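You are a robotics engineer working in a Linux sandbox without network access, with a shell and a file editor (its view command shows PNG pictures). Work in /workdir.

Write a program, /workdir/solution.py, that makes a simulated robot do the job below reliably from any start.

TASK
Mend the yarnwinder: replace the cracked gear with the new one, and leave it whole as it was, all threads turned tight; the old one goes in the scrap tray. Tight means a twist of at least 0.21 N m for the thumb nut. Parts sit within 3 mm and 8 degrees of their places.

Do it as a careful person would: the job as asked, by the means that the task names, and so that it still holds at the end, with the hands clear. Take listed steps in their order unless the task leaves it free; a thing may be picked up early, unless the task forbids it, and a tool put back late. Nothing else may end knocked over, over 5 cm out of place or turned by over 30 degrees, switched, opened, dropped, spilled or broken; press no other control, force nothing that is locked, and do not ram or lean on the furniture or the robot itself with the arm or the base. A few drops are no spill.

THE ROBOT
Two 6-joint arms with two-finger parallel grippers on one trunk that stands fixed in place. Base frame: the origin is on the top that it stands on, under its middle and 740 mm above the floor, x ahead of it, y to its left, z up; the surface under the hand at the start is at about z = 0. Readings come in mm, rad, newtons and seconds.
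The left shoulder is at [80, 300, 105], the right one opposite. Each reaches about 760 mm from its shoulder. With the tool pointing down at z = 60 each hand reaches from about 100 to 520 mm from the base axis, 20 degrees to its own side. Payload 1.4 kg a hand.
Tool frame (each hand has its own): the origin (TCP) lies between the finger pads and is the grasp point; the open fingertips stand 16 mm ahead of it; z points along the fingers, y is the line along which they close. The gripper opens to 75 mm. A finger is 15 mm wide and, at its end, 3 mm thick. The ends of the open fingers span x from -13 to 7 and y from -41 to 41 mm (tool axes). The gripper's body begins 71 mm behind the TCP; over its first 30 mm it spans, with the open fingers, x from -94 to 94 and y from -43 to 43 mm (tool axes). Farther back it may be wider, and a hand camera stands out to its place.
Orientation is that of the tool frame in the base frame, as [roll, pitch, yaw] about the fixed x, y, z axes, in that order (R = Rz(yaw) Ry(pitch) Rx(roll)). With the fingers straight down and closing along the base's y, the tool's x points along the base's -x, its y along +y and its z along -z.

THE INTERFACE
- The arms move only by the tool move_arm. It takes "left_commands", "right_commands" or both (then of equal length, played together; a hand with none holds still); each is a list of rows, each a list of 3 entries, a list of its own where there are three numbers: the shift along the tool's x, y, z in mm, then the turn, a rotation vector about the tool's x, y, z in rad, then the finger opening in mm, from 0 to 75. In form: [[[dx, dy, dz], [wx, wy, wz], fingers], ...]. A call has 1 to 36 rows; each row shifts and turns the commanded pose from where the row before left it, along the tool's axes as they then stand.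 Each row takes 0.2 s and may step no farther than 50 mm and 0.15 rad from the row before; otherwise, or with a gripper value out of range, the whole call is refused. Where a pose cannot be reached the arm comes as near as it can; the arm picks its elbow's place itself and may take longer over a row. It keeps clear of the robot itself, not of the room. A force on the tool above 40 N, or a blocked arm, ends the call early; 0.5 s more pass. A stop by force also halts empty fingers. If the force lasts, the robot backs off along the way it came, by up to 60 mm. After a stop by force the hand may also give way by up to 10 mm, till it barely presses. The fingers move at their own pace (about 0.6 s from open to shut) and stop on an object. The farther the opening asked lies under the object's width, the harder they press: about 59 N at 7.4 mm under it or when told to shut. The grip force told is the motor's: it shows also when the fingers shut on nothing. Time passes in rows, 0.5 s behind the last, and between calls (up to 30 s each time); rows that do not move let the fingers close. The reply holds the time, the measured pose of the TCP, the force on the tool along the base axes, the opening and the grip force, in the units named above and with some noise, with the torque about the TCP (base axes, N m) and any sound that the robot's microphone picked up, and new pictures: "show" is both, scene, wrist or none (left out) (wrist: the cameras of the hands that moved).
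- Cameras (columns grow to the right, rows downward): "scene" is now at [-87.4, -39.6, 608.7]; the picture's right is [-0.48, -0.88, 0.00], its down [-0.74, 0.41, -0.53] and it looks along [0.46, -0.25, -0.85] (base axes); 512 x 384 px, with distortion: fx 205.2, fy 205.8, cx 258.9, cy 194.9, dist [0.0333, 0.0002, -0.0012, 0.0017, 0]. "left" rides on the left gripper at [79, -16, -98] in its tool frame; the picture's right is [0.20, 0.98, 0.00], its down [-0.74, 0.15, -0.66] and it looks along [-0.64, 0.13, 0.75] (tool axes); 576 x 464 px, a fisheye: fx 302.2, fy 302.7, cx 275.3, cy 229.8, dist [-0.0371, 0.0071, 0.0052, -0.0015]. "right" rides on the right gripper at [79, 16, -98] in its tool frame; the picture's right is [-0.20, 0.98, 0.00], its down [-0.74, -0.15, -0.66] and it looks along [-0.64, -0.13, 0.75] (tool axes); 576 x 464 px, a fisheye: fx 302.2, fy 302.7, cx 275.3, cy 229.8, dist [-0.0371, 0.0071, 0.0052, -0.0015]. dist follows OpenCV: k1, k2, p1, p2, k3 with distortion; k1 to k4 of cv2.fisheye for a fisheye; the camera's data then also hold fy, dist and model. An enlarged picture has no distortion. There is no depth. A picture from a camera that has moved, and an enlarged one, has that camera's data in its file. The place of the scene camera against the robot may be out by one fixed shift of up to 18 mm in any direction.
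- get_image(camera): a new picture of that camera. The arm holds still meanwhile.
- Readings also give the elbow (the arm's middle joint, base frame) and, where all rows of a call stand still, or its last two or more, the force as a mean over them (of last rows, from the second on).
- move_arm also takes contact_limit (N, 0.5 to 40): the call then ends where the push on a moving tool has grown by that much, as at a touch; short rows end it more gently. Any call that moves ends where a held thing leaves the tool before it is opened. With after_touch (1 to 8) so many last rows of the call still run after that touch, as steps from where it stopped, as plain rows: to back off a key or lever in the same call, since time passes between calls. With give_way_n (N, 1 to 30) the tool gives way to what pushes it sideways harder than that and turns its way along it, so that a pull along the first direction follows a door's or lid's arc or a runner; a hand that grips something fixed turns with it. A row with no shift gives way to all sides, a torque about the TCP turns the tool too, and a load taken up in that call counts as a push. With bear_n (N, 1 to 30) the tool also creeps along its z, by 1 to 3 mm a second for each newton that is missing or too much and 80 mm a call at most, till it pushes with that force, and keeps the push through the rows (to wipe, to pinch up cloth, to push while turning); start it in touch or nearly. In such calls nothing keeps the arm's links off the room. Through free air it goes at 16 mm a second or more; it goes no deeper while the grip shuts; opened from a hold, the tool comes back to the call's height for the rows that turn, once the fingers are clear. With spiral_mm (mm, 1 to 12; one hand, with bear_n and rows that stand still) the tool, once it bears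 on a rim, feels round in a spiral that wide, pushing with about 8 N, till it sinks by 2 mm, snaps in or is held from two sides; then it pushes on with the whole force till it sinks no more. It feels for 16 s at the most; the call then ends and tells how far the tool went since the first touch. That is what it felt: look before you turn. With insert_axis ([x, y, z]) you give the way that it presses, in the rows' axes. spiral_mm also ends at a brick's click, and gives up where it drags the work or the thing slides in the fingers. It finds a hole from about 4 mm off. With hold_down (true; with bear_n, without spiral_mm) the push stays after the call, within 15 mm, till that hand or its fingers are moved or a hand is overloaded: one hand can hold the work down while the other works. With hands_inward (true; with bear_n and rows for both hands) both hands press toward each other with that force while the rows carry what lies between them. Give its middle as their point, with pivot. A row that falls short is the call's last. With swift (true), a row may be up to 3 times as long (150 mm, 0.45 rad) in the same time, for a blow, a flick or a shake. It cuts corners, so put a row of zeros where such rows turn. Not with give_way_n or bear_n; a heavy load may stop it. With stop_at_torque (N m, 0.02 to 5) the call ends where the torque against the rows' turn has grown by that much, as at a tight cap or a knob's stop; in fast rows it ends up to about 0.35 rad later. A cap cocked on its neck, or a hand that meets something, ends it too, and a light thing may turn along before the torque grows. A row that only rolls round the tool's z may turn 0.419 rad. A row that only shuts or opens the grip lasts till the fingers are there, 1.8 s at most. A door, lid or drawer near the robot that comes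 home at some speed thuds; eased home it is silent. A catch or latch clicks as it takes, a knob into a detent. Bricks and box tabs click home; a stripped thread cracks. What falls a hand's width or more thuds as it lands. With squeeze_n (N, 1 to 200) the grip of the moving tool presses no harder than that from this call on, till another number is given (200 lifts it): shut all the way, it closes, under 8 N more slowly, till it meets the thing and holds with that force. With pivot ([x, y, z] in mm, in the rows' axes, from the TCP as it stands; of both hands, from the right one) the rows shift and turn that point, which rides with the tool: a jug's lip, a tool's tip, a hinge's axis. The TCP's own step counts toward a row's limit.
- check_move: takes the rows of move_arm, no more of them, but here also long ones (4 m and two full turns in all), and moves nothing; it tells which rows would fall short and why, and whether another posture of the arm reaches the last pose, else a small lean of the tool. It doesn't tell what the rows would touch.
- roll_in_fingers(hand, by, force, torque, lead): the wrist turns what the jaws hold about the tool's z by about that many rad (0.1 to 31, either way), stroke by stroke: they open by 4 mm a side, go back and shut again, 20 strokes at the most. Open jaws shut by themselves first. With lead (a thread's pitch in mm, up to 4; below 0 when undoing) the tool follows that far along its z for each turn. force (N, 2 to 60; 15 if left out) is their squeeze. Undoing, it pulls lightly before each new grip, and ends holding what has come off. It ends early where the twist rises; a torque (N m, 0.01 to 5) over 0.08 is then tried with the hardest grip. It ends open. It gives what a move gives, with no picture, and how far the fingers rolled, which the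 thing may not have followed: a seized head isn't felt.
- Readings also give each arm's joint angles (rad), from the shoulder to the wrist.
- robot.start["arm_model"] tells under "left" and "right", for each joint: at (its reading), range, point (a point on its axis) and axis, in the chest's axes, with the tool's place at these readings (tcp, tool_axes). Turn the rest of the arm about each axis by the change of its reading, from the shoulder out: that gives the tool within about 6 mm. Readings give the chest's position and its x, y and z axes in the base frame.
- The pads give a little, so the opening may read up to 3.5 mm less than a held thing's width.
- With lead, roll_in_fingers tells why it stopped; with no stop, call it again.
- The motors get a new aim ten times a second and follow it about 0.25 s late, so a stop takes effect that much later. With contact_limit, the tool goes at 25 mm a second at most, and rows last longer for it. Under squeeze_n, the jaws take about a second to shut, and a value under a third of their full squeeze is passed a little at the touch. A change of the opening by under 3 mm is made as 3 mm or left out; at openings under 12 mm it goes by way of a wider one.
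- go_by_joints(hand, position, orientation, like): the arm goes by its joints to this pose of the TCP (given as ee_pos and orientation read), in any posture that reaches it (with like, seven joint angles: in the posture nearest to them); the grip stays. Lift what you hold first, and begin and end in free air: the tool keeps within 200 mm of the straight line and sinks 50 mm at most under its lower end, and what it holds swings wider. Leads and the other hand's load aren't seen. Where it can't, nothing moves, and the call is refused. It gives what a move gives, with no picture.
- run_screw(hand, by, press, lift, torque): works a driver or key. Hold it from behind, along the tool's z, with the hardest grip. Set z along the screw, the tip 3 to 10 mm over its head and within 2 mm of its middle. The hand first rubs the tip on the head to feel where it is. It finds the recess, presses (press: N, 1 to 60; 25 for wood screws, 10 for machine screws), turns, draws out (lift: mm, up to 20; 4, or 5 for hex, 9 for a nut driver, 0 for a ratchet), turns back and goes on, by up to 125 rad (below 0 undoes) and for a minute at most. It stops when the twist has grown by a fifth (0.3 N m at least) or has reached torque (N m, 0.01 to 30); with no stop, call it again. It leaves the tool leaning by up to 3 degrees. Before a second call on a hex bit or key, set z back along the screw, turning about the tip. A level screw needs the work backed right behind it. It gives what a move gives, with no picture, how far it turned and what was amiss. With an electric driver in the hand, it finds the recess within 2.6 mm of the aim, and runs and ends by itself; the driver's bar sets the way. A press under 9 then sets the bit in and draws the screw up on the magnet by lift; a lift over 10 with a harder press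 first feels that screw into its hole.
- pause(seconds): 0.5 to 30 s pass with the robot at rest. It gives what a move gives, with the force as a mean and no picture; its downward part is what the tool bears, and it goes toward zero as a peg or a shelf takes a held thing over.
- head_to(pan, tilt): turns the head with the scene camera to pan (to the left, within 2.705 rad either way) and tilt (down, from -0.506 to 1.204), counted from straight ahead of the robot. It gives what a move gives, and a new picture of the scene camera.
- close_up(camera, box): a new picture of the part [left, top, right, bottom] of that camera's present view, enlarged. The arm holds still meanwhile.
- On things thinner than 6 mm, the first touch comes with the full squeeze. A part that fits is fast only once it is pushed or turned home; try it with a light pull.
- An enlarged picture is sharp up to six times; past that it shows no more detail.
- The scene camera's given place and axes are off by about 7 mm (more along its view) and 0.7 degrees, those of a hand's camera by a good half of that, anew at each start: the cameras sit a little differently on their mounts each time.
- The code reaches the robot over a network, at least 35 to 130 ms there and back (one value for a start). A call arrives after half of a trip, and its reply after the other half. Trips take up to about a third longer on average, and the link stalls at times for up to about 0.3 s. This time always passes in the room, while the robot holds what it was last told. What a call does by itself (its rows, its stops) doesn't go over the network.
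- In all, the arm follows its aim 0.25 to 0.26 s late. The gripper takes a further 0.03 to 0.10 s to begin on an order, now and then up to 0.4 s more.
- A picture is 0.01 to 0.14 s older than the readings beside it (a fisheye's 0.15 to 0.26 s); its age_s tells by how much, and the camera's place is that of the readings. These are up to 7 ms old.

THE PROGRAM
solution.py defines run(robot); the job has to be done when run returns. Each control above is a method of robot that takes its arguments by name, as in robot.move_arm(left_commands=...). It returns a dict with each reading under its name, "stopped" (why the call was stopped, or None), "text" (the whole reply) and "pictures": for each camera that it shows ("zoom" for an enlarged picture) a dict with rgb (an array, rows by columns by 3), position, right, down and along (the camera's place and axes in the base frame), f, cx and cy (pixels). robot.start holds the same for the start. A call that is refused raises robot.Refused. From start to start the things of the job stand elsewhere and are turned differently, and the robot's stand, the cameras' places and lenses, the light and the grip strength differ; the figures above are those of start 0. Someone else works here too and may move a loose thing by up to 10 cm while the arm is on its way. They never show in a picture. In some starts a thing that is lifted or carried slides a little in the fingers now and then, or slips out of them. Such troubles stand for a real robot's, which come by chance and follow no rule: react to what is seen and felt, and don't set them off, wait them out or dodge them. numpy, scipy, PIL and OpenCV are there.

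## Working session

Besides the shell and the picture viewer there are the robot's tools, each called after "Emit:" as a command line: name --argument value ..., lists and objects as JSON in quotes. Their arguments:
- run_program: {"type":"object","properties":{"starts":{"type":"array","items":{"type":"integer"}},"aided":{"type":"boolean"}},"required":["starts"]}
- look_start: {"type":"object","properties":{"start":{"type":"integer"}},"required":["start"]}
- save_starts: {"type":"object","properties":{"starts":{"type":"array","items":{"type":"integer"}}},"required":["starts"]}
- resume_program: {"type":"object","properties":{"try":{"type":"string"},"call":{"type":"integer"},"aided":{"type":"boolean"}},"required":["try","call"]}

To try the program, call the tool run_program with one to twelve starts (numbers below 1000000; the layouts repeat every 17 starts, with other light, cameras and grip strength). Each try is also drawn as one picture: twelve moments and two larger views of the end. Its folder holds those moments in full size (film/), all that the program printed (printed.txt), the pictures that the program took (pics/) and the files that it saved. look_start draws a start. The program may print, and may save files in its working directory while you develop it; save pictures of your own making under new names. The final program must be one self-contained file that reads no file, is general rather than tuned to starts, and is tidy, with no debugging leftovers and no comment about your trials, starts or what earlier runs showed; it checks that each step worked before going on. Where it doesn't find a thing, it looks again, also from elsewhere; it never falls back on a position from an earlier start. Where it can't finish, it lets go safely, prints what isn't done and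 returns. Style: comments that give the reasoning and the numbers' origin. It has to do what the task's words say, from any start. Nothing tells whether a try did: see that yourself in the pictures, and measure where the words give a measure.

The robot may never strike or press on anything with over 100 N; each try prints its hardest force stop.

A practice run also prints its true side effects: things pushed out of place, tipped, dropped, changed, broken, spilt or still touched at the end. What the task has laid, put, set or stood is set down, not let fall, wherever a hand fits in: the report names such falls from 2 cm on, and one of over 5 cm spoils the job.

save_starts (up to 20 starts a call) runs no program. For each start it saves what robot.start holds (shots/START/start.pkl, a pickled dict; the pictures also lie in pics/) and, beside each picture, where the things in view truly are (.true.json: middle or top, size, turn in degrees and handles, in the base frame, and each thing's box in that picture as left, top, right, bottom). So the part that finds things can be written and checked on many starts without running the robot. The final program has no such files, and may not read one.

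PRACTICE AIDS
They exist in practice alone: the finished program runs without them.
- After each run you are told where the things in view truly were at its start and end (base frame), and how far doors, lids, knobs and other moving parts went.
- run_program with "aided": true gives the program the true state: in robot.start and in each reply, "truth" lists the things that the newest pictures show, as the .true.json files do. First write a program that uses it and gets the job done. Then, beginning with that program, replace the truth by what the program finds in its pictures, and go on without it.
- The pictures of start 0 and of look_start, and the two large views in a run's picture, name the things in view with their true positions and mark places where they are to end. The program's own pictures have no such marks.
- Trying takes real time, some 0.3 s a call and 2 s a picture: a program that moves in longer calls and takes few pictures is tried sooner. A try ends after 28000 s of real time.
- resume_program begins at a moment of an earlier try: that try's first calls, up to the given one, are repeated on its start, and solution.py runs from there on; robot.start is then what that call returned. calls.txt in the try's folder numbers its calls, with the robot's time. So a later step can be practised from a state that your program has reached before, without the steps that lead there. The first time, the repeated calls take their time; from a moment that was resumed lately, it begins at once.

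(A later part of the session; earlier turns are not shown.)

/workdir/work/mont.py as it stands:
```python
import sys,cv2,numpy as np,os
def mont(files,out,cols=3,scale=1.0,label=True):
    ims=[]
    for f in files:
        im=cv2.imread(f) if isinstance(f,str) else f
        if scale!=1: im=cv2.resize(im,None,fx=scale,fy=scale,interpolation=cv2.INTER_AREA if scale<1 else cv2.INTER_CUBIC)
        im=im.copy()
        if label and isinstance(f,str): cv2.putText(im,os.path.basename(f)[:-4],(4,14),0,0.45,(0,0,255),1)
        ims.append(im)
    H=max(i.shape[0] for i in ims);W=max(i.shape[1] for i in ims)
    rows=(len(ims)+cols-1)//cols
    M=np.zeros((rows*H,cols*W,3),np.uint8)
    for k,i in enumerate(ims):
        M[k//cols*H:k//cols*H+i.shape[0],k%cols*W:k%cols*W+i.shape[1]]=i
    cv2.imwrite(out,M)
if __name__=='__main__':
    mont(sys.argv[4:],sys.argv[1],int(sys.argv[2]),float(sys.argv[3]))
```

```bash
cd /workdir; wc runs/018_*/log.txt; sed -n '/===== 7/,$p' runs/018_start0/log.txt | cut -c1-220 | head -120
```

```text
   492   8003  43835 runs/018_start0/log.txt
   659  11160  60260 runs/018_start12/log.txt
   199   3036  16650 runs/018_start5/log.txt
   913  16512  87471 runs/018_start8/log.txt
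  2263  38711 208216 total
===== 7 scrap the cracked gear
      #277 spot scrap tray by scene: False [ 322.7 -508.1    0. ] est-true [ 5.4 -9.7  0. ] yaw -0.6/0 tilt 0.0/0
      #277 spot yarn cone by scene: False [ 271.3 -347.2    0. ] est-true [ 0.2 -0.7 -0.9] yaw -59.5/-60 tilt 0.0/0
      #277 spot axle cap by scene: False [247.2  81.9   0. ] est-true [ 1.6 -0.5 -0.7] yaw -59.7/-59 tilt 0.0/0
      fit133 CRANK q0.83 len67 [-3.2 10.8 -0.3 -0.3  0.3 15.3]
      #278 spot crank by scene: True [116.7 -72.8   0. ] est-true [ 0.4 -0.1 -0.8] yaw 0.3/0 tilt 0.0/0
      #278 spot left nut by scene: False [299.2 104.6   0. ] est-true [ 1.7  1.1 -0.5] yaw -120.7/14 tilt 0.0/0
      #278 spot right nut by scene: False [ 212.7 -480.5    0. ] est-true [-0.6 -2.9 -0.5] yaw 178.8/-46 tilt 0.0/0
      #278 spot bridge bar by scene: False [115. 133.   0.] est-true [-1.5  0.7 -0.5] yaw -89.7/-90 tilt 0.0/0
      #278 spot double gear by scene: False [ 163.4 -131.3    0. ] est-true [ 0.6 -0.7 -0.5] yaw -60.2/-78 tilt 0.0/0
      #278 spot new gear by scene: False [175.1  30.5   0. ] est-true [-0.5  1.1  0. ] yaw 5.3/-70 tilt 0.0/0
   travel     #279 t537 r [279.1 -79.6 149.4] yaw 49 lean 11 r-c [ 1.2 -0.7  0.8 -0.  -0.5 -0.6] F [-3. -2. -3.] Mz -0.04 w 74.8
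      fit134 BASE q0.92 len286 [-0.1 -0.7  0.  -0.   0.1  0.1]
      fit135 OLD_GEAR q0.57 len104 [-0.3  0.2 -0.1  0.1  0.1  4.9]
      #280 cracked gear NOT at [276.7 -76.5  20. ] est-true [0. 0. 0.] yaw 0.0/5 tilt 0.0/0
      fit136 BASE q0.90 len302 [ 0.7 -0.1 -1.   0.2 -0.1  0.3]
      fit137 OLD_GEAR q0.59 len187 [-0.2  0.3  0.1  0.1  0.   5.3]
      #283 cracked gear NOT at [276.7 -76.5  20. ] est-true [0. 0. 0.] yaw 0.0/5 tilt 0.0/0
   reach_for  #284 t542 r [275.2 -77.2  64.7] yaw 50 lean 10 r-c [-0.2  0.2  0.2 -0.1  0.  -0. ] F [0. 0. 2.] Mz -0.06 w 39.0
   close_on   #285 t544 r [275.9 -77.8  63.9] yaw 50 lean 10 r-c [ 0.5 -0.3 -0.6  0.2  0.1  0. ] F [1. 1. 1.] Mz -0.09 w 22.9
      fit138 BASE q0.88 len290 [-0.7  0.6  0.2  0.   0.1  0.1]
      fit139 OLD_GEAR q0.82 len237 [-0.4 -0.   0.5 -1.3 -0.  -5.3]
      #288 cracked gear at [278.3 -75.4 102.4] est-true [ 0.5 -0.2 -0.6] yaw 5.3/5 tilt 0.6/1
   lift       #288 t548 r [276.9 -77.3 146.8] yaw 50 lean 10 r-c [ 0.5  0.8 -2.7  0.5 -0.2 -0. ] F [-2. -2. -3.] Mz -0.05 w 22.9
   travel     #289 t556 r [ 322.9 -503.6   85.4] yaw -45 lean 10 r-c [ 0.6  1.2 -1.1  0.4 -0.1  0.5] F [-2.  2. -1.] Mz 0.07 w 22.9
      fit140 BASE q0.00 len0 [0. 0. 0. 0. 0. 0.]
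      fit141 TRAY q0.99 len146 [-1.9 -0.4 -4.6 -1.6 -0.2  0.4]
      #290 scrap tray at [ 320.8 -508.5   -4.6] est-true [ 3.5 -9.6 -4.6] yaw -0.2/0 tilt 1.6/0
      fit142 BASE q0.00 len0 [0. 0. 0. 0. 0. 0.]
      fit143 OLD_GEAR q0.84 len124 [ 0.7 -0.2 -0.7  0.  -1.3 -0. ]
      #291 cracked gear at [ 324.3 -504.5   41.6] est-true [ 0.4 -4.   1.6] yaw -89.3/-89 tilt 1.2/2
      [293 move_arm] stopped in row 5 (right hand): the force on the tool changed by as much as was asked; the commanded pose now lies on the row's line, as far along as the tool got
   touch      #293 t560 r [ 321.4 -505.8   50.3] yaw -46 lean 8 r-c [0. 0. 0. 0. 0. 0.] F [-1.  1. -1.] Mz 0.05 w 22.9
         above seat -13.5 est-true [ 0.6 -4.   1.5] yaw -90.3/-90 tilt 0.6/1
      fit144 BASE q0.00 len0 [0. 0. 0. 0. 0. 0.]
      fit145 OLD_GEAR q0.44 len13 [ 1.2  1.8  1.1 -0.1  0.1 -0. ]
      #296 cracked gear NOT at [ 321.7 -506.2    4. ] est-true [-0.6 -3.7  0. ] yaw -90.3/-90 tilt 0.0/0
PRINT Trying again, as the cracked gear did not stay where it was set.
      #299 spot cracked gear by scene: False [ 321.7 -506.2    0. ] est-true [-0.6 -3.7 -4. ] yaw -90.3/-90 tilt 0.0/0
      fit146 BASE q0.00 len0 [0. 0. 0. 0. 0. 0.]
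      #300 spot cracked gear by right: False [ 321.7 -506.2    0. ] est-true [-0.6 -3.7 -4. ] yaw -90.3/-90 tilt 0.0/0
      fit147 BASE q0.00 len0 [0. 0. 0. 0. 0. 0.]
      #301 spot cracked gear by left: False [ 321.7 -506.2    0. ] est-true [-0.6 -3.7 -4. ] yaw -90.3/-90 tilt 0.0/0
   travel     #302 t572 r [ 199.8 -470.1  156.6] yaw -51 lean 10 r-c [-0.2 -1.1  0.5 -0.3  0.1 -0.4] F [ 2. -2.  1.] Mz -0.05 w 74.9
      #303 spot cracked gear by scene: False [ 321.7 -506.2    0. ] est-true [-0.6 -3.7 -4. ] yaw -90.3/-90 tilt 0.0/0
      fit148 BASE q0.00 len0 [0. 0. 0. 0. 0. 0.]
      #304 spot cracked gear by right: False [ 321.7 -506.2    0. ] est-true [-0.6 -3.7 -4. ] yaw -90.3/-90 tilt 0.0/0
      #306 spot cracked gear by scene: False [ 321.7 -506.2    0. ] est-true [-0.6 -3.7 -4. ] yaw -90.3/-90 tilt 0.0/0
      fit149 BASE q0.89 len811 [-4.5  1.1  1.5  0.   0.1  0.2]
      #309 spot cracked gear by scene: False [ 321.7 -506.2    0. ] est-true [-0.6 -3.7 -4. ] yaw -90.3/-90 tilt 0.0/0
      fit150 BASE q0.88 len727 [-4.   0.9  0.9 -0.3 -0.1 -0. ]
      #312 spot cracked gear by scene: False [ 321.7 -506.2    0. ] est-true [-0.6 -3.7 -4. ] yaw -90.3/-90 tilt 0.0/0
      fit151 BASE q0.90 len817 [  2.  -11.4   2.9   0.1  -0.6  -0.2]
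      #315 spot cracked gear by scene: False [ 321.7 -506.2    0. ] est-true [-0.6 -3.7 -4. ] yaw -90.3/-90 tilt 0.0/0
      fit152 BASE q0.92 len855 [-10.7  -1.4   2.2  -0.4   0.   -0.1]
      #318 spot cracked gear by scene: False [ 321.7 -506.2    0. ] est-true [-0.6 -3.7 -4. ] yaw -90.3/-90 tilt 0.0/0
      fit153 BASE q0.89 len817 [ 4.3 -3.3 -4.2  0.1 -0.  -0. ]
      #321 spot cracked gear by scene: False [ 321.7 -506.2    0. ] est-true [-0.6 -3.7 -4. ] yaw -90.3/-90 tilt 0.0/0
   travel     #322 t591 r [ 371.  -506.2  136.8] yaw -35 lean 10 r-c [-0.1  0.2  0.1 -0.2 -0.1 -0.2] F [-4.  3. -2.] Mz -0.08 w 74.9
      fit154 BASE q0.00 len0 [0. 0. 0. 0. 0. 0.]
      #323 spot cracked gear by right: False [ 321.7 -506.2    0. ] est-true [-0.6 -3.7 -4. ] yaw -90.3/-90 tilt 0.0/0
   travel     #324 t596 r [ 171.2 -511.1  145. ] yaw -64 lean 0 r-c [ 0.6 -0.2 -0.2 -0.   0.   0.1] F [ 2. -3.  2.] Mz -0.03 w 74.9
      fit155 BASE q0.00 len0 [0. 0. 0. 0. 0. 0.]
      #325 spot cracked gear by right: False [ 321.7 -506.2    0. ] est-true [-0.6 -3.7 -4. ] yaw -90.3/-90 tilt 0.0/0
   travel     #326 t600 r [ 329.4 -310.2  124. ] yaw -4 lean 20 r-c [-1.6  1.9  0.4  0.3  0.1  0.1] F [-1. -0.  0.] Mz 0.02 w 74.9
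      fit156 BASE q0.99 len104 [ 1.1  0.2  0.4 -0.2 -0.1  0.3]
      #327 spot cracked gear by right: False [ 321.7 -506.2    0. ] est-true [-0.6 -3.7 -4. ] yaw -90.3/-90 tilt 0.0/0
   travel     #328 t606 r [ 361.1 -134.7  134.1] yaw 27 lean 10 r-c [ 0.8 -0.6 -1.  -0.2 -0.2 -0.2] F [-4. -2. -2.] Mz -0.05 w 74.9
      fit157 BASE q0.90 len237 [ 0.6 -0.3  0.3  0.1  0.1  0.1]
      #329 spot cracked gear by right: False [ 321.7 -506.2    0. ] est-true [-0.6 -3.7 -4. ] yaw -90.3/-90 tilt 0.0/0
   travel     #330 t610 r [ 153.6 -139.8  146.2] yaw 59 lean 0 r-c [ 0.7 -0.1  0.2  0.  -0.1  0.4] F [2. 2. 2.] Mz 0.04 w 74.9
      fit158 BASE q0.88 len329 [-0.8 -0.8  0.8 -0.2  0.2 -0.3]
      #331 spot cracked gear by right: False [ 321.7 -506.2    0. ] est-true [-0.6 -3.7 -4. ] yaw -90.3/-90 tilt 0.0/0
   travel     #332 t617 r [ 195.4 -468.7  156.4] yaw -50 lean 10 r-c [-2.  -0.5  0.5 -0.1  0.4  0.2] F [-1.  2. -2.] Mz 0.04 w 74.9
   travel     #333 t621 l [352.2 130.8 141.6] yaw -28 lean 10 r-c [ 0.1  0.2  0.3  0.1 -0.2  0.1] F [-4.  3. -3.] Mz 0.04 w 75.0
      fit159 BASE q0.90 len188 [-2.1  5.4 -1.9  0.1  0.7 -0.2]
      #334 spot cracked gear by left: False [ 321.7 -506.2    0. ] est-true [-0.6 -3.7 -4. ] yaw -90.3/-90 tilt 0.0/0
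   travel     #335 t625 l [147.1 140.2 152.1] yaw -58 lean 0 r-c [ 1.1  0.1  0.5 -0.   0.  -0.2] F [ 1. -1.  1.] Mz -0.03 w 75.0
      fit160 BASE q0.95 len134 [ 1.1  0.2  0.8  0.1 -0.1 -0. ]
      #336 spot cracked gear by left: False [ 321.7 -506.2    0. ] est-true [-0.6 -3.7 -4. ] yaw -90.3/-90 tilt 0.0/0
   travel     #337 t630 l [375.3 313.2 151.3] yaw 4 lean 0 r-c [-0.8  0.3  0.1  0.  -0.  -0.2] F [-5. -1. -3.] Mz -0.06 w 75.0
      fit161 BASE q0.00 len0 [0. 0. 0. 0. 0. 0.]
      #338 spot cracked gear by left: False [ 321.7 -506.2    0. ] est-true [-0.6 -3.7 -4. ] yaw -90.3/-90 tilt 0.0/0
   travel     #339 t635 l [367.6 496.6 141.7] yaw 34 lean 9 r-c [-1.3 -0.9  0.2 -0.   0.3 -0.1] F [-2. -1. -1.] Mz -0.02 w 75.0
      fit162 BASE q0.00 len0 [0. 0. 0. 0. 0. 0.]
      #340 spot cracked gear by left: False [ 321.7 -506.2    0. ] est-true [-0.6 -3.7 -4. ] yaw -90.3/-90 tilt 0.0/0
   travel     #341 t640 l [173.6 506.3 148.9] yaw 65 lean 0 r-c [-0.   0.9 -0.8  0.1  0.   0.3] F [2. 4. 2.] Mz 0.07 w 75.0
      fit163 BASE q0.00 len0 [0. 0. 0. 0. 0. 0.]
      fit164 OLD_GEAR q0.04 len11 [-1.5  4.4 -0.2 -1.1 -0.1 -1.8]
      #343 spot cracked gear by left: False [ 321.7 -506.2    0. ] est-true [-0.6 -3.7 -4. ] yaw -90.3/-90 tilt 0.0/0
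Traceback (most recent call last):
  File "solution.py", line 1873, in persist
    return step(part)
  File "solution.py", line 1651, in scrap
    self.put_down(arm, level(place, 4) @ pose(inv(place)[:3, :3] @ (self.tray.pose - place)[:3, 3] * (1, 1, 0)))
    ~~~~~~~~~~~~~^^^^^^^^^^^^^^^^^^^^^^^^^^^^^^^^^^^^^^^^^^^^^^^^^^^^^^^^^^^^^^^^^^^^^^^^^^^^^^^^^^^^^^^^^^^^^^^
  File "solution.py", line 1560, in put_down
    raise Lost(part, "did not stay where it was set")
<run_path>.Lost: the cracked gear did not stay where it was set

During handling of the above exception, another exception occurred:

Traceback (most recent call last):
  File "solution.py", line 1968, in run
    try: f(robot)
         ~^^^^^^^
  File "solution.py", line 1977, in run
    do_steps(job)
    ~~~~~~~~^^^^^
  File "solution.py", line 1973, in do_steps
    log('=====',k,text);job.persist(step,part);save(job,'%02d'%(k+1))
                        ~~~~~~~~~~~^^^^^^^^^^^
  File "solution.py", line 1876, in persist
    self.recover(trouble)
    ~~~~~~~~~~~~^^^^^^^^^
  File "solution.py", line 1854, in recover
    self.find_again(trouble.thing)
    ~~~~~~~~~~~~~~~^^^^^^^^^^^^^^^
  File "solution.py", line 1867, in find_again
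    self.hunt(thing)
```

```bash
cd /workdir; sed -n '/===== 8/,$p' runs/018_start8/log.txt | grep -v ' fit[0-9]' | cut -c1-200 | head -190
```

```text
===== 8 put on the new gear
      #274 spot scrap tray by scene: False [ 368.4 -498.2    0. ] est-true [ 8.3 -5.6  0. ] yaw -0.5/0 tilt 0.0/0
      #274 spot axle cap by scene: False [321.5  71.1   0. ] est-true [ 2.4 -0.6 -0.7] yaw -29.9/-30 tilt 0.0/0
      #276 spot crank by scene: False [223.5  36.7   0. ] est-true [-0.   0.4 -0.8] yaw -0.2/0 tilt 0.0/0
      #276 spot left nut by scene: False [251.3  95.8   0. ] est-true [ 1.   1.6 -0.5] yaw -90.9/-46 tilt 0.0/0
      #276 spot right nut by scene: False [ 248.4 -420.5    0. ] est-true [ 1.7 -1.7 -0.5] yaw -149.8/-15 tilt 0.0/0
      #276 spot new gear by scene: False [330.1 152.9   0. ] est-true [0.4 2.2 0. ] yaw 10.2/-50 tilt 0.0/0
   travel     #277 t538 r [328.6 150.   88.1] yaw 60 lean 20 r-c [ 0.3  0.3 -0.2  0.2 -0.   0.1] F [-4. -7. -2.] Mz 0.04 w 75.0
      #278 new gear at [327.3 153.6  -1.8] est-true [-2.4  2.9 -1.8] yaw 10.6/-50 tilt 0.1/0
      #281 new gear at [328.2 152.9  -0.4] est-true [-1.5  2.3 -0.4] yaw 10.4/-50 tilt 0.1/0
   reach_for  #284 t545 r [326.  149.8  43.7] yaw 60 lean 20 r-c [-1.3 -0.5 -2.8 -0.4  0.2 -0.1] F [4. 6. 0.] Mz -0.03 w 40.0
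   close_on   #285 t547 r [327.9 150.2  46.6] yaw 60 lean 20 r-c [ 0.6 -0.   0.   0.2 -0.1 -0.2] F [3. 4. 0.] Mz -0.02 w 22.9
      #288 new gear at [329.8 154.8  44.5] est-true [-1.1  0.7 -0.5] yaw 10.5/-50 tilt 0.8/1
   lift       #288 t550 r [328.2 151.8  91.1] yaw 60 lean 21 r-c [ 0.8  1.5  2.5  1.1 -0.5 -0.1] F [-6. -9. -4.] Mz -0.03 w 22.9
   travel     #289 t554 r [318.  -74.1 148.7] yaw 49 lean 21 r-c [-1.3 -0.6 -0.8 -0.1 -0.1 -0.2] F [3. 3. 2.] Mz -0.01 w 22.9
      #291 new gear at [319.  -72.  101.3] est-true [ 0.9  0.4 -0.7] yaw -0.4/-61 tilt 0.2/0
      #295 new gear at [323.5 -70.6 101.2] est-true [ 1.1  0.8 -0.9] yaw 0.1/-60 tilt 0.5/1
   aim        #296 t558 r [321.4 -72.5 144.6] yaw 49 lean 21 r-c [-1.2 -1.   0.6 -0.2 -0.2 -0.3] F [-1.  0.  2.] Mz -0.04 w 22.9
   touch      #297 t563 r [322.  -72.1  65.2] yaw 49 lean 20 r-c [-0.6 -0.5  2.2 -0.2 -0.  -0.3] F [-0. -0.  4.] Mz -0.04 w 22.9
         above seat -1.4 est-true [ 0.5  0.3 -1.4] yaw 0.2/-60 tilt 0.2/0
   bear       #298 t565 r [321.7 -71.8  65.1] yaw 50 lean 20 r-c [0. 0. 0. 0. 0. 0.] F [1. 1. 8.] Mz -0.04 w 22.9
         above seat -1.6 est-true [ 0.2  0.5 -1.6] yaw 0.4/-60 tilt 0.2/0
      #302 new gear at [323.5 -70.4  19.5] est-true [ 0.4 -0.2 -0.5] yaw 0.3/-60 tilt 0.3/0
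== checkpoint 09 call 302 t 568.2
===== 9 put on the double gear
      #303 spot scrap tray by scene: False [ 368.4 -498.2    0. ] est-true [ 8.3 -5.6  0. ] yaw -0.5/0 tilt 0.0/0
      #303 spot axle cap by scene: False [321.5  71.1   0. ] est-true [ 2.4 -0.6 -0.7] yaw -29.9/-30 tilt 0.0/0
      #304 spot crank by scene: False [223.5  36.7   0. ] est-true [-0.   0.4 -0.8] yaw -0.2/0 tilt 0.0/0
      #304 spot left nut by scene: False [251.3  95.8   0. ] est-true [ 1.   1.6 -0.5] yaw -90.9/-46 tilt 0.0/0
      #304 spot right nut by scene: False [ 248.4 -420.5    0. ] est-true [   1.7 -514.7   -0.5] yaw -149.8/-46 tilt 0.0/0
   travel     #305 t574 r [ 141.9 -120.    80.6] yaw 99 lean 11 r-c [ 0.5  0.5  0.1  0.2 -0.1 -0.1] F [2. 2. 1.] Mz -0.03 w 74.9
      #306 double gear at [ 140.6 -119.4   -2.1] est-true [-0.2  0.7 -2.6] yaw 30.2/30 tilt 0.4/0
      #309 double gear at [ 140.3 -119.2   -1.4] est-true [-0.5  0.9 -1.9] yaw 30.2/30 tilt 0.6/0
   reach_for  #310 t578 r [ 139.8 -120.6   39. ] yaw 100 lean 9 r-c [-0.3 -0.1  0.1 -0.   0.   0.1] F [ 0. -0.  2.] Mz -0.06 w 35.9
   close_on   #311 t580 r [ 139.4 -120.6   38.6] yaw 100 lean 10 r-c [-0.6 -0.1 -0.3  0.1 -0.1  0.2] F [ 0. -0.  3.] Mz 0.02 w 18.8
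      #314 double gear at [ 140.2 -118.6   38.7] est-true [-0.7  0.9 -0.8] yaw 29.4/29 tilt 1.5/0
   lift       #314 t583 r [ 140.2 -119.2   78.5] yaw 100 lean 10 r-c [ 0.7  1.2 -2.5  0.4 -0.2 -0.1] F [ 0.  0. -3.] Mz -0.01 w 18.8
   travel     #315 t586 r [ 324.  -123.3  120.9] yaw 71 lean 11 r-c [ 0.7  0.2 -0.4  0.  -0.3  0.3] F [-4. -2. -3.] Mz 0.02 w 18.8
      #317 double gear at [ 325.2 -121.7   81.7] est-true [ 0.1  0.6 -0.8] yaw 0.9/1 tilt 0.8/2
      #323 double gear at [ 322.3 -123.    77.5] est-true [ 0.6  0.3 -1. ] yaw 0.1/0 tilt 0.2/1
   aim        #326 t595 r [ 322.  -123.3  114.5] yaw 71 lean 11 r-c [-2.2 -0.6  1.2  0.1  0.4  0.1] F [-0. -0.  1.] Mz 0.06 w 18.8
      [327 move_arm] stopped in row 17 (right hand): the force on the tool changed by as much as was asked; the commanded pose now lies on the row's line, as far along as the tool got
   touch      #327 t599 r [ 323.3 -122.2   58.7] yaw 70 lean 11 r-c [0. 0. 0. 0. 0. 0.] F [ 0. -1.  1.] Mz -0.01 w 18.8
         above seat -0.8 est-true [ 1.   1.5 -1.3] yaw -0.0/0 tilt 0.4/1
   bear       #328 t601 r [ 322.8 -121.6   57.9] yaw 71 lean 11 r-c [0. 0. 0. 0. 0. 0.] F [-0. -1.  7.] Mz 0.05 w 18.8
         above seat -1.6 est-true [ 0.4  2.  -2.1] yaw 0.1/0 tilt 0.2/1
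      #332 double gear at [ 323.2 -120.2   18.8] est-true [ 0.5  1.1 -1.7] yaw -0.0/0 tilt 0.4/0
== checkpoint 10 call 332 t 604.1
===== 10 put on the bridge bar
      #333 spot scrap tray by scene: False [ 368.4 -498.2    0. ] est-true [ 8.3 -5.6  0. ] yaw -0.5/0 tilt 0.0/0
      #333 spot yarn cone by scene: False [ 319.  -333.2    0. ] est-true [-0.3  0.1 -0.9] yaw -60.0/-61 tilt 0.0/0
      #333 spot axle cap by scene: False [321.5  71.1   0. ] est-true [ 2.4 -0.6 -0.7] yaw -29.9/-30 tilt 0.0/0
      #333 spot crank by scene: False [223.5  36.7   0. ] est-true [-0.   0.4 -0.8] yaw -0.2/0 tilt 0.0/0
      #333 spot left nut by scene: False [251.3  95.8   0. ] est-true [ 1.   1.6 -0.5] yaw -90.9/-46 tilt 0.0/0
      #333 spot right nut by scene: False [ 248.4 -420.5    0. ] est-true [   1.7 -514.7   -0.5] yaw -149.8/-46 tilt 0.0/0
   travel     #334 t609 r [ 218.8 -155.8   55.9] yaw 90 lean 1 r-c [-1.1 -0.2 -0.4  0.   0.3 -0.3] F [2. 2. 1.] Mz -0.05 w 74.8
      #335 bridge bar at [ 221.6 -155.1   -1.3] est-true [ 0.1  0.5 -1.8] yaw 0.7/1 tilt 0.3/0
      #338 bridge bar at [ 221.5 -157.3   -0.8] est-true [-0.  -1.7 -1.3] yaw 0.7/1 tilt 0.4/0
   reach_for  #340 t614 r [ 221.8 -156.4   15.9] yaw 90 lean 0 r-c [ 0.2  0.1 -0.3  0.2  0.1 -0.4] F [-1.  3.  3.] Mz 0.0 w 58.6
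   close_on   #341 t616 r [ 222.3 -156.    16.1] yaw 90 lean 0 r-c [ 0.7  0.5 -0.3  0.2 -0.2  0. ] F [1. 2. 3.] Mz -0.06 w 41.8
      #344 bridge bar at [ 222.6 -156.6   38.5] est-true [ 0. -1. -1.] yaw 0.9/1 tilt 0.4/0
   lift       #344 t620 r [ 222.3 -155.1   55.4] yaw 91 lean 0 r-c [ 0.8  1.1 -2.8  0.4 -0.4  0.4] F [ 1.  0. -3.] Mz -0.01 w 41.8
   travel     #345 t624 r [ 319.6 -119.8  120.6] yaw 90 lean 0 r-c [-1.2  0.4 -0.1 -0.   0.   0.1] F [-5. -3. -3.] Mz -0.03 w 41.8
      #347 bridge bar at [ 313.8 -119.1  102.4] est-true [-6.9  0.2 -3.1] yaw 0.4/0 tilt 1.1/1
      #352 bridge bar at [ 322.7 -122.1   99. ] est-true [-6.   0.2 -2.5] yaw 0.1/0 tilt 0.5/1
   aim        #353 t629 r [ 322.7 -120.7  114.6] yaw 90 lean 1 r-c [ 0.2  1.  -1.5  0.1  0.5  0.3] F [2. 2. 0.] Mz 0.01 w 41.8
      [354 move_arm] stopped in row 7 (right hand): the force on the tool changed by as much as was asked; the commanded pose now lies on the row's line, as far along as the tool got
   touch      #354 t631 r [ 322.8 -122.6  100.1] yaw 90 lean 1 r-c [0. 0. 0. 0. 0. 0.] F [-4. -2. -2.] Mz 0.0 w 41.8
         above seat 27.3 est-true [-4.8  0.3 -3.2] yaw 0.1/0 tilt 0.4/2
   bear       #355 t635 r [ 324.1 -121.9   99.8] yaw 90 lean 1 r-c [0. 0. 0. 0. 0. 0.] F [2. 2. 8.] Mz -0.06 w 41.8
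         above seat 27.0 est-true [-5.4  1.  -3.5] yaw 0.1/0 tilt 1.0/2
      [356 move_arm] stopped in row 3 (right hand): the force on the tool changed by as much as was asked; the commanded pose now lies on the row's line, as far along as the tool got
   touch      #356 t637 r [ 324.4 -121.9  100.1] yaw 90 lean 1 r-c [0. 0. 0. 0. 0. 0.] F [-5. -4. -2.] Mz 0.02 w 41.8
         above seat 27.3 est-true [-5.   1.  -3.2] yaw 0.1/0 tilt 1.3/2
   bear       #357 t641 r [ 325.5 -122.2   99.5] yaw 90 lean 1 r-c [0. 0. 0. 0. 0. 0.] F [1. 2. 9.] Mz -0.03 w 41.8
         above seat 26.7 est-true [-6.   0.7 -3.8] yaw 0.1/0 tilt 0.9/2
      [360 move_arm] stopped in row 3 (right hand): the force on the tool changed by as much as was asked; the commanded pose now lies on the row's line, as far along as the tool got
   touch      #360 t644 r [ 325.8 -122.3  100.4] yaw 90 lean 1 r-c [0. 0. 0. 0. 0. 0.] F [-3. -2. -1.] Mz 0.0 w 41.8
         above seat 27.6 est-true [-5.6  0.5 -2.9] yaw 0.1/0 tilt 1.2/2
   bear       #361 t648 r [ 325.6 -122.2   99.5] yaw 90 lean 1 r-c [0. 0. 0. 0. 0. 0.] F [1. 1. 8.] Mz -0.03 w 41.8
         above seat 26.7 est-true [-5.9  0.6 -3.8] yaw 0.0/0 tilt 1.1/2
      [364 move_arm] stopped in row 3 (right hand): the force on the tool changed by as much as was asked; the commanded pose now lies on the row's line, as far along as the tool got
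   touch      #364 t651 r [ 325.9 -122.2  100.2] yaw 90 lean 1 r-c [0. 0. 0. 0. 0. 0.] F [-5. -2. -2.] Mz -0.05 w 41.8
         above seat 27.4 est-true [-5.6  0.7 -3.1] yaw -0.1/0 tilt 1.0/2
   bear       #365 t655 r [ 325.6 -122.7   99.3] yaw 90 lean 1 r-c [0. 0. 0. 0. 0. 0.] F [1. 1. 8.] Mz -0.05 w 41.8
         above seat 26.5 est-true [-5.9  1.2 -4. ] yaw -0.1/0 tilt 0.8/2
      [368 move_arm] stopped in row 3 (right hand): the force on the tool changed by as much as was asked; the commanded pose now lies on the row's line, as far along as the tool got
   touch      #368 t658 r [ 325.7 -122.5   99.9] yaw 90 lean 1 r-c [0. 0. 0. 0. 0. 0.] F [-5. -4. -0.] Mz -0.01 w 41.8
         above seat 27.1 est-true [-5.8  1.4 -3.4] yaw -0.0/0 tilt 0.9/2
   bear       #369 t663 r [ 325.6 -122.9   99.3] yaw 90 lean 1 r-c [0. 0. 0. 0. 0. 0.] F [-1. -1.  5.] Mz 0.01 w 41.8
         above seat 26.5 est-true [-5.9  0.9 -4. ] yaw 0.0/0 tilt 0.7/2
      [372 move_arm] stopped in row 3 (right hand): the force on the tool changed by as much as was asked; the commanded pose now lies on the row's line, as far along as the tool got
   touch      #372 t666 r [ 325.6 -122.7   99.9] yaw 90 lean 1 r-c [0. 0. 0. 0. 0. 0.] F [-6. -4. -2.] Mz 0.03 w 41.8
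         above seat 27.1 est-true [-5.9  1.1 -3.4] yaw 0.1/0 tilt 0.8/2
   bear       #373 t670 r [ 325.2 -123.1   99.2] yaw 90 lean 1 r-c [0. 0. 0. 0. 0. 0.] F [2. 1. 9.] Mz -0.06 w 41.8
         above seat 26.5 est-true [-5.3  1.7 -4. ] yaw -0.0/0 tilt 1.0/2
PRINT Trying again, as the bridge bar does not go down to its seat.
      #378 bridge bar at [ 326.7 -122.6  103.3] est-true [-6.2  0.8 -2.2] yaw 0.0/0 tilt 0.9/2
   lift       #378 t674 r [ 326.3 -121.2  119.8] yaw 90 lean 1 r-c [ 1.   2.  -5.5  0.3  0.2  0. ] F [-2. -2. -3.] Mz -0.04 w 41.8
   travel     #379 t678 r [ 188.2 -142.3   53.4] yaw 90 lean 1 r-c [ 0.1  0.1 -1.2 -0.   0.1  0.2] F [ 3.  2. -0.] Mz 0.07 w 41.8
      #380 spot scrap tray by scene: False [ 368.4 -498.2    0. ] est-true [ 8.3 -5.6  0. ] yaw -0.5/0 tilt 0.0/0
      #380 spot yarn cone by scene: False [ 319.  -333.2    0. ] est-true [-0.3  0.1 -0.9] yaw -60.0/-61 tilt 0.0/0
      #380 spot axle cap by scene: False [321.5  71.1   0. ] est-true [ 2.4 -0.6 -0.7] yaw -29.9/-30 tilt 0.0/0
      #380 spot crank by scene: False [223.5  36.7   0. ] est-true [-0.   0.4 -0.8] yaw -0.2/0 tilt 0.0/0
      #380 spot left nut by scene: False [251.3  95.8   0. ] est-true [ 1.   1.6 -0.5] yaw -90.9/-46 tilt 0.0/0
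      #380 spot right nut by scene: False [ 248.4 -420.5    0. ] est-true [ 1.7 -1.7 -0.5] yaw -149.8/-15 tilt 0.0/0
      #381 spot scrap tray by right: False [ 368.4 -498.2    0. ] est-true [ 8.3 -5.6  0. ] yaw -0.5/0 tilt 0.0/0
      #381 spot yarn cone by right: False [ 319.  -333.2    0. ] est-true [-0.3  0.1 -0.9] yaw -60.0/-61 tilt 0.0/0
      #381 spot axle cap by right: False [321.5  71.1   0. ] est-true [ 2.4 -0.6 -0.7] yaw -29.9/-30 tilt 0.0/0
      #383 spot crank by right: False [223.5  36.7   0. ] est-true [-0.   0.4 -0.8] yaw -0.2/0 tilt 0.0/0
      #383 spot left nut by right: False [251.3  95.8   0. ] est-true [ 1.   1.6 -0.5] yaw -90.9/-46 tilt 0.0/0
      #383 spot right nut by right: False [ 248.4 -420.5    0. ] est-true [ 1.7 -1.7 -0.5] yaw -149.8/-15 tilt 0.0/0
      #384 bridge bar at [ 188.8 -144.5   36.5] est-true [ 0.3 -2.1 -1. ] yaw 0.5/1 tilt 0.6/1
      [386 move_arm] stopped in row 7 (right hand): the force on the tool changed by as much as was asked; the commanded pose now lies on the row's line, as far along as the tool got
   touch      #386 t685 r [ 187.5 -143.5   16.4] yaw 90 lean 1 r-c [0. 0. 0. 0. 0. 0.] F [0. 3. 1.] Mz 0.01 w 41.8
         above seat -56.6 est-true [ 0.1 -2.6 -1.1] yaw -0.2/0 tilt 0.4/1
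      #389 bridge bar at [ 187.3 -144.2   -0.9] est-true [-0.3 -1.8 -1.4] yaw 0.1/0 tilt 0.5/0
      #392 spot scrap tray by scene: False [ 368.4 -498.2    0. ] est-true [ 8.3 -5.6  0. ] yaw -0.5/0 tilt 0.0/0
      #392 spot yarn cone by scene: False [ 319.  -333.2    0. ] est-true [-0.3  0.1 -0.9] yaw -60.0/-61 tilt 0.0/0
      #392 spot axle cap by scene: False [321.5  71.1   0. ] est-true [ 2.4 -0.6 -0.7] yaw -29.9/-30 tilt 0.0/0
      #392 spot crank by scene: False [223.5  36.7   0. ] est-true [-0.   0.4 -0.8] yaw -0.2/0 tilt 0.0/0
      #392 spot left nut by scene: False [251.3  95.8   0. ] est-true [ 1.   1.6 -0.5] yaw -90.9/-46 tilt 0.0/0
      #392 spot right nut by scene: False [ 248.4 -420.5    0. ] est-true [ 1.7 -1.7 -0.5] yaw -149.8/-15 tilt 0.0/0
      #392 spot bridge bar by scene: False [ 187.3 -144.2    0. ] est-true [-0.3 -1.8 -0.5] yaw 0.1/0 tilt 0.0/0
   travel     #393 t697 r [ 184.5 -143.2   58.5] yaw 90 lean 0 r-c [-1.1 -0.1  0.6 -0.   0.2  0.1] F [ 0. -0.  2.] Mz 0.02 w 74.8
      #394 bridge bar at [ 187.5 -142.2   -1.2] est-true [-0.1  0.2 -1.7] yaw 0.1/0 tilt 0.5/0
      #397 bridge bar at [ 187.9 -143.5   -1. ] est-true [ 0.3 -1.  -1.5] yaw 0.1/0 tilt 0.6/0
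   reach_for  #398 t701 r [ 188.1 -141.9   17. ] yaw 90 lean 1 r-c [0.1 0.1 0.3 0.  0.  0. ] F [-0. -0.  2.] Mz 0.01 w 59.8
   close_on   #399 t703 r [ 187.8 -141.9   16.2] yaw 90 lean 1 r-c [-0.2  0.1 -0.5 -0.1  0.1 -0.1] F [-0. -1.  1.] Mz -0.04 w 41.8
      #402 bridge bar at [ 188.7 -142.7   38.7] est-true [ 0.1 -1.3 -0.8] yaw -0.0/0 tilt 0.5/0
   lift       #402 t706 r [ 188.6 -140.8   55.8] yaw 90 lean 0 r-c [ 0.6  1.3 -2.5  0.3 -0.  -0.2] F [ 0.  0. -3.] Mz 0.01 w 41.8
   travel     #403 t710 r [ 321.7 -120.6  120.6] yaw 89 lean 0 r-c [-0.4 -0.  -0.2  0.   0.  -0.2] F [2. 3. 1.] Mz -0.05 w 41.8
      #405 bridge bar at [ 325.9 -120.1  105.3] est-true [ 1.1  3.1 -0.2] yaw -0.9/0 tilt 1.1/1
      #409 bridge bar at [ 322.9 -121.3  100.2] est-true [0.1 5.  0.7] yaw -0.2/0 tilt 0.6/0
   aim        #413 t717 r [ 323.7 -119.1  113.7] yaw 90 lean 1 r-c [ 1.2  0.7 -0.   0.1 -0.3 -0.2] F [-5. -4. -3.] Mz 0.0 w 41.8
      [414 move_arm] stopped in row 6 (right hand): the force on the tool changed by as much as was asked; the commanded pose now lies on the row's line, as far along as the tool got
   touch      #414 t719 r [ 322.  -121.   103.1] yaw 90 lean 0 r-c [0. 0. 0. 0. 0. 0.] F [-3. -3. -3.] Mz -0.01 w 41.8
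         above seat 30.0 est-true [ 0.3  5.  -0.5] yaw 0.1/0 tilt 0.5/0
   bear       #415 t723 r [ 323.7 -121.5  102.1] yaw 90 lean 0 r-c [0. 0. 0. 0. 0. 0.] F [1. 1. 9.] Mz 0.0 w 41.8
         above seat 29.0 est-true [ 0.1  4.5 -1.5] yaw 0.2/1 tilt 0.9/1
      [416 move_arm] stopped in row 3 (right hand): the force on the tool changed by as much as was asked; the commanded pose now lies on the row's line, as far along as the tool got
   touch      #416 t725 r [ 324.1 -122.   102.5] yaw 90 lean 1 r-c [0. 0. 0. 0. 0. 0.] F [-4. -4. -2.] Mz -0.03 w 41.8
         above seat 29.5 est-true [ 0.6  4.  -1. ] yaw 0.2/1 tilt 1.4/1
   bear       #417 t729 r [ 324.2 -121.6  101.9] yaw 90 lean 1 r-c [0. 0. 0. 0. 0. 0.] F [1. 2. 9.] Mz -0.03 w 41.8
         above seat 28.8 est-true [-0.3  3.5 -1.7] yaw 0.4/1 tilt 1.1/1
      [420 move_arm] stopped in row 3 (right hand): the force on the tool changed by as much as was asked; the commanded pose now lies on the row's line, as far along as the tool got
   touch      #420 t732 r [ 324.5 -121.8  102.5] yaw 90 lean 0 r-c [0. 0. 0. 0. 0. 0.] F [-5. -3. -2.] Mz -0.05 w 41.8
         above seat 29.5 est-true [-0.   3.3 -1. ] yaw 0.2/1 tilt 1.0/1
   bear       #421 t736 r [ 324.9 -121.4  102. ] yaw 90 lean 1 r-c [0. 0. 0. 0. 0. 0.] F [2. 1. 9.] Mz 0.01 w 41.8
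         above seat 28.9 est-true [-0.6  4.6 -1.6] yaw 0.4/0 tilt 1.1/1
      [424 move_arm] stopped in row 3 (right hand): the force on the tool changed by as much as was asked; the commanded pose now lies on the row's line, as far along as the tool got
   touch      #424 t739 r [ 325.2 -121.7  102.6] yaw 90 lean 1 r-c [0. 0. 0. 0. 0. 0.] F [-4. -3. -2.] Mz -0.01 w 41.8
         above seat 29.5 est-true [-0.3  4.4 -1. ] yaw 0.4/0 tilt 1.1/1
   bear       #425 t743 r [ 325.6 -121.5  102.3] yaw 90 lean 1 r-c [0. 0. 0. 0. 0. 0.] F [3. 2. 9.] Mz -0.01 w 41.8
         above seat 29.2 est-true [ 0.1  4.6 -1.3] yaw 0.4/0 tilt 1.1/1
      [428 move_arm] stopped in row 3 (right hand): the force on the tool changed by as much as was asked; the commanded pose now lies on the row's line, as far along as the tool got
   touch      #428 t746 r [ 325.9 -122.1  102.5] yaw 90 lean 1 r-c [0. 0. 0. 0. 0. 0.] F [-3. -4. -2.] Mz 0.0 w 41.8
         above seat 29.4 est-true [ 0.5  4.  -1.1] yaw 0.2/0 tilt 1.2/1
   bear       #429 t751 r [ 325.8 -122.5  101.8] yaw 90 lean 1 r-c [0. 0. 0. 0. 0. 0.] F [-0. -0.  5.] Mz -0.02 w 41.8
         above seat 28.8 est-true [-0.8  3.6 -1.7] yaw 0.1/0 tilt 1.1/1
      [432 move_arm] stopped in row 3 (right hand): the force on the tool changed by as much as was asked; the commanded pose now lies on the row's line, as far along as the tool got
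   touch      #432 t754 r [ 326.2 -122.5  102.4] yaw 90 lean 1 r-c [0. 0. 0. 0. 0. 0.] F [-4. -2. -2.] Mz -0.02 w 41.8
         above seat 29.3 est-true [-0.4  3.5 -1.2] yaw -0.0/0 tilt 1.0/0
   bear       #433 t758 r [ 325.9 -122.1  101.7] yaw 90 lean 1 r-c [0. 0. 0. 0. 0. 0.] F [2. 2. 9.] Mz -0.05 w 41.8
         above seat 28.6 est-true [-0.6  4.  -1.9] yaw 0.2/0 tilt 1.2/1
PRINT Trying again, as the bridge bar does not go down to its seat.
      #438 bridge bar at [ 328.6 -121.6  105. ] est-true [ 0.7  3.7 -0.5] yaw -0.3/0 tilt 1.2/0
   lift       #438 t762 r [ 328.3 -119.4  121.8] yaw 90 lean 1 r-c [-0.2  1.5 -4.8 -0.1  0.7 -0.1] F [-4. -3. -3.] Mz -0.03 w 41.8
   travel     #439 t766 r [ 185.8 -141.9   55. ] yaw 90 lean 1 r-c [-0.8 -0.1 -0.6 -0.2  0.3  0.2] F [ 3.  2. -0.] Mz 0.02 w 41.8
      #440 spot scrap tray by scene: False [ 368.4 -498.2    0. ] est-true [ 8.3 -5.6  0. ] yaw -0.5/0 tilt 0.0/0
      #440 spot yarn cone by scene: False [ 319.  -333.2    0. ] est-true [-0.3  0.1 -0.9] yaw -60.0/-61 tilt 0.0/0
      #440 spot axle cap by scene: False [321.5  71.1   0. ] est-true [ 2.4 -0.6 -0.7] yaw -29.9/-30 tilt 0.0/0
      #440 spot crank by scene: False [223.5  36.7   0. ] est-true [-0.   0.4 -0.8] yaw -0.2/0 tilt 0.0/0
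      #440 spot left nut by scene: False [251.3  95.8   0. ] est-true [ 1.   1.6 -0.5] yaw -90.9/-46 tilt 0.0/0
      #440 spot right nut by scene: False [ 248.4 -420.5    0. ] est-true [ 1.7 -1.7 -0.5] yaw -149.8/-15 tilt 0.0/0
      #441 spot scrap tray by right: False [ 368.4 -498.2    0. ] est-true [ 8.3 -5.6  0. ] yaw -0.5/0 tilt 0.0/0
      #441 spot yarn cone by right: False [ 319.  -333.2    0. ] est-true [-0.3  0.1 -0.9] yaw -60.0/-61 tilt 0.0/0
      #441 spot axle cap by right: False [321.5  71.1   0. ] est-true [ 2.4 -0.6 -0.7] yaw -29.9/-30 tilt 0.0/0
      #443 spot crank by right: False [223.5  36.7   0. ] est-true [-0.   0.4 -0.8] yaw -0.2/0 tilt 0.0/0
      #443 spot left nut by right: False [251.3  95.8   0. ] est-true [ 1.   1.6 -0.5] yaw -90.9/-46 tilt 0.0/0
      #443 spot right nut by right: False [ 248.4 -420.5    0. ] est-true [ 1.7 -1.7 -0.5] yaw -149.8/-15 tilt 0.0/0
      #444 bridge bar at [ 185.8 -144.9   37.7] est-true [ 0.2 -0.5 -1.8] yaw 0.3/0 tilt 1.2/2
      [446 move_arm] stopped in row 8 (right hand): the force on the tool changed by as much as was asked; the commanded pose now lies on the row's line, as far along as the tool got
   touch      #446 t773 r [ 186.2 -141.7   16.1] yaw 90 lean 1 r-c [0. 0. 0. 0. 0. 0.] F [-2. -4.  1.] Mz -0.02 w 41.8
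         above seat -57.1 est-true [ 0.7 -1.7 -1.6] yaw 0.1/0 tilt 0.6/1
      #449 bridge bar at [ 186.2 -143.4   -1.3] est-true [ 0.6 -1.  -1.8] yaw 0.1/0 tilt 0.5/0
      #452 spot scrap tray by scene: False [ 368.4 -498.2    0. ] est-true [ 8.3 -5.6  0. ] yaw -0.5/0 tilt 0.0/0
      #452 spot yarn cone by scene: False [ 319.  -333.2    0. ] est-true [-0.3  0.1 -0.9] yaw -60.0/-61 tilt 0.0/0
      #452 spot axle cap by scene: False [321.5  71.1   0. ] est-true [ 2.4 -0.6 -0.7] yaw -29.9/-30 tilt 0.0/0
      #452 spot crank by scene: False [223.5  36.7   0. ] est-true [-0.   0.4 -0.8] yaw -0.2/0 tilt 0.0/0
```

```bash
cd /workdir; grep -n -E 'fit[0-9]+ (BASE|BAR)' runs/018_start8/log.txt | sed -n '1,400p' | awk -F: '$1>470 && $1<640' | cut -c1-120 | head -40; ls runs/018_start8 | head -80 | tr '\n' ' '; ls runs/018_start8/pics | tail -5; cat work/vis.py
```

```text
471:      fit157 BASE q0.95 len196 [ 0.1 -0.3  0.2 -0.2 -0.1  0. ]
472:      fit158 BAR q0.93 len198 [ 0.3 -0.1 -0.   0.1  0.1  0.1]
476:      fit159 BASE q0.99 len155 [-1.4 -3.3 -1.  -0.5  0.4 -0. ]
477:      fit160 BAR q0.88 len187 [ 0.   0.  -0.1  0.1  0.1  0. ]
479:      fit161 BASE q0.40 len122 [ 1.8  0.8 -2.3 -0.  -0.1 -0.1]
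480:      fit162 BAR q0.86 len181 [-0.1  0.   0.1 -0.  -0.  -0. ]
514:      fit163 BASE q0.09 len14 [ 3.3 -0.1  0.2  0.1 -0.6 -0.3]
515:      fit164 BAR q0.88 len184 [-0.1 -0.  -0.3  0.1  0.  -0. ]
525:      fit165 BASE q0.95 len113 [-0.5  0.7 -0.   0.1  0.   0. ]
534:      fit168 BASE q0.94 len113 [-0.   0.2  0.1  0.  -0.  -0. ]
535:      fit169 BAR q0.93 len103 [ 0.1 -0.2  0.5 -0.2  0.2  0.1]
540:      fit170 BASE q0.99 len79 [ 0.  -0.3 -0.1  0.   0.  -0.1]
541:      fit171 BAR q1.00 len144 [-0.4  0.8 -0.9 -0.5  0.   0.3]
551:      fit172 BASE q0.94 len110 [ 0.1 -0.4  0.1 -0.1 -0.  -0.1]
552:      fit173 BAR q1.00 len164 [ 0.2  1.9 -1.2 -0.5  0.  -0. ]
554:      fit174 BASE q0.98 len126 [-0.2  1.2  0.5  0.1  0.   0.2]
555:      fit175 BAR q1.00 len269 [ 0.4 -1.2  0.2 -0.2 -0.   0. ]
559:      fit176 BASE q0.92 len186 [ 0.  -0.2  0.8 -0.1 -0.   0.1]
560:      fit177 BAR q1.00 len212 [ 0.4 -0.2 -0.   0.1  0.3 -0. ]
564:      fit178 BASE q0.99 len162 [-3.4 -3.9 -2.  -0.8  0.8  0.1]
565:      fit179 BAR q0.94 len198 [ 0.2  0.  -0.   0.1  0.1  0. ]
567:      fit180 BASE q0.98 len155 [-0.  -2.4 -0.9 -0.4  0.1  0.1]
568:      fit181 BAR q0.93 len198 [ 0.3 -0.  -0.   0.   0.  -0. ]
602:      fit182 BASE q0.99 len164 [-1.9 -2.4 -1.2 -0.5  0.4  0. ]
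603:      fit183 BAR q0.92 len195 [ 0.1  0.  -0.3  0.1 -0.4  0.3]
613:      fit184 BASE q0.93 len110 [ 0.   0.4  0.1  0.1 -0.  -0.1]
622:      fit187 BASE q0.93 len112 [ 0.2  0.2  0.   0.1 -0.  -0. ]
623:      fit188 BAR q0.91 len102 [ 0.  -0.2  0.4 -0.1  0.2  0.1]
628:      fit189 BASE q0.97 len78 [-0.1 -0.1 -0.1 -0.   0.  -0. ]
629:      fit190 BAR q1.00 len145 [-0.1  0.7 -1.3 -0.5  0.   0.1]
637:      fit191 BAR q1.00 len211 [ -8.3 -24.7   0.1  -0.    0.2  -6. ]
638:      fit192 BAR q1.00 len212 [ 8.3 24.7  0.2  0.  -0.2 -6. ]
calls.txt ck_00.pkl ck_01.pkl ck_02.pkl ck_03.pkl ck_04.pkl ck_05.pkl ck_06.pkl ck_07.pkl ck_08.pkl ck_09.pkl ck_10.pkl film film.png fit_0013.pkl fit_0014.pkl fit_0015.pkl fit_0016.pkl fit_0017.pkl fit_0018.pkl fit_0020.pkl fit_0065.pkl fit_0074.pkl fit_0075.pkl fit_0076.pkl fit_0078.pkl fit_0079.pkl fit_0084.pkl fit_0085.pkl fit_0094.pkl fit_0106.pkl fit_0107.pkl fit_0113.pkl fit_0115.pkl fit_0118.pkl fit_0120.pkl fit_0122.pkl fit_0125.pkl fit_0126.pkl fit_0127.pkl fit_0140.pkl fit_0161.pkl fit_0163.pkl fit_0166.pkl fit_0167.pkl fit_0185.pkl fit_0186.pkl fit_0206.pkl fit_0207.pkl fit_0227.pkl fit_0228.pkl fit_0246.pkl fit_0247.pkl log.txt pics printed.txt solution.py 663_zoom.png
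664_right.json
664_right.png
669_right.json
669_right.png
import sys,pickle,json,glob
sys.path.insert(0,'/workdir/work')
for _f in sorted(glob.glob('/workdir/src/[a-w]_*.py')): exec(compile(open(_f).read(),_f,'exec'))
from mont import mont
np.set_printoptions(precision=2,suppress=True,linewidth=170)
def loadpic(f):
    f=f[:-4] if f.endswith('.png') else f
    j=json.load(open(f+'.json'));j['rgb']=cv2.imread(f+'.png')[:,:,::-1];return Picture(j)
def draw(pic,things,scale=1.5,creases=True,which=None,crop=None):
    im=cv2.resize(pic.rgb[:,:,::-1].astype(np.uint8),None,fx=scale,fy=scale,interpolation=cv2.INTER_CUBIC)
    for k in (range(len(things)) if which is None else which):
        o=Outline(pic,things,k,creases,most=5000)
        if len(o.point)==0: continue
        px=(o.pixels(things[k][1])[0]+0.5)*scale-0.5
        for p,c in zip(px,o.coloured):
            cv2.circle(im,(int(p[0]*16),int(p[1]*16)),12,(255,0,255) if c else (255,255,0),-1,cv2.LINE_AA,4)
    if crop is not None: im=im[int(crop[1]*scale):int(crop[3]*scale),int(crop[0]*scale):int(crop[2]*scale)]
    return im
def rdT(r,side):
    T=pose(r[side+'_ee_pos']);T[:3,:3]=Rotation.from_euler('xyz',r[side+'_orientation']).as_matrix();return T
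U6=np.array([1,1,1,57.3,57.3,57.3])
```

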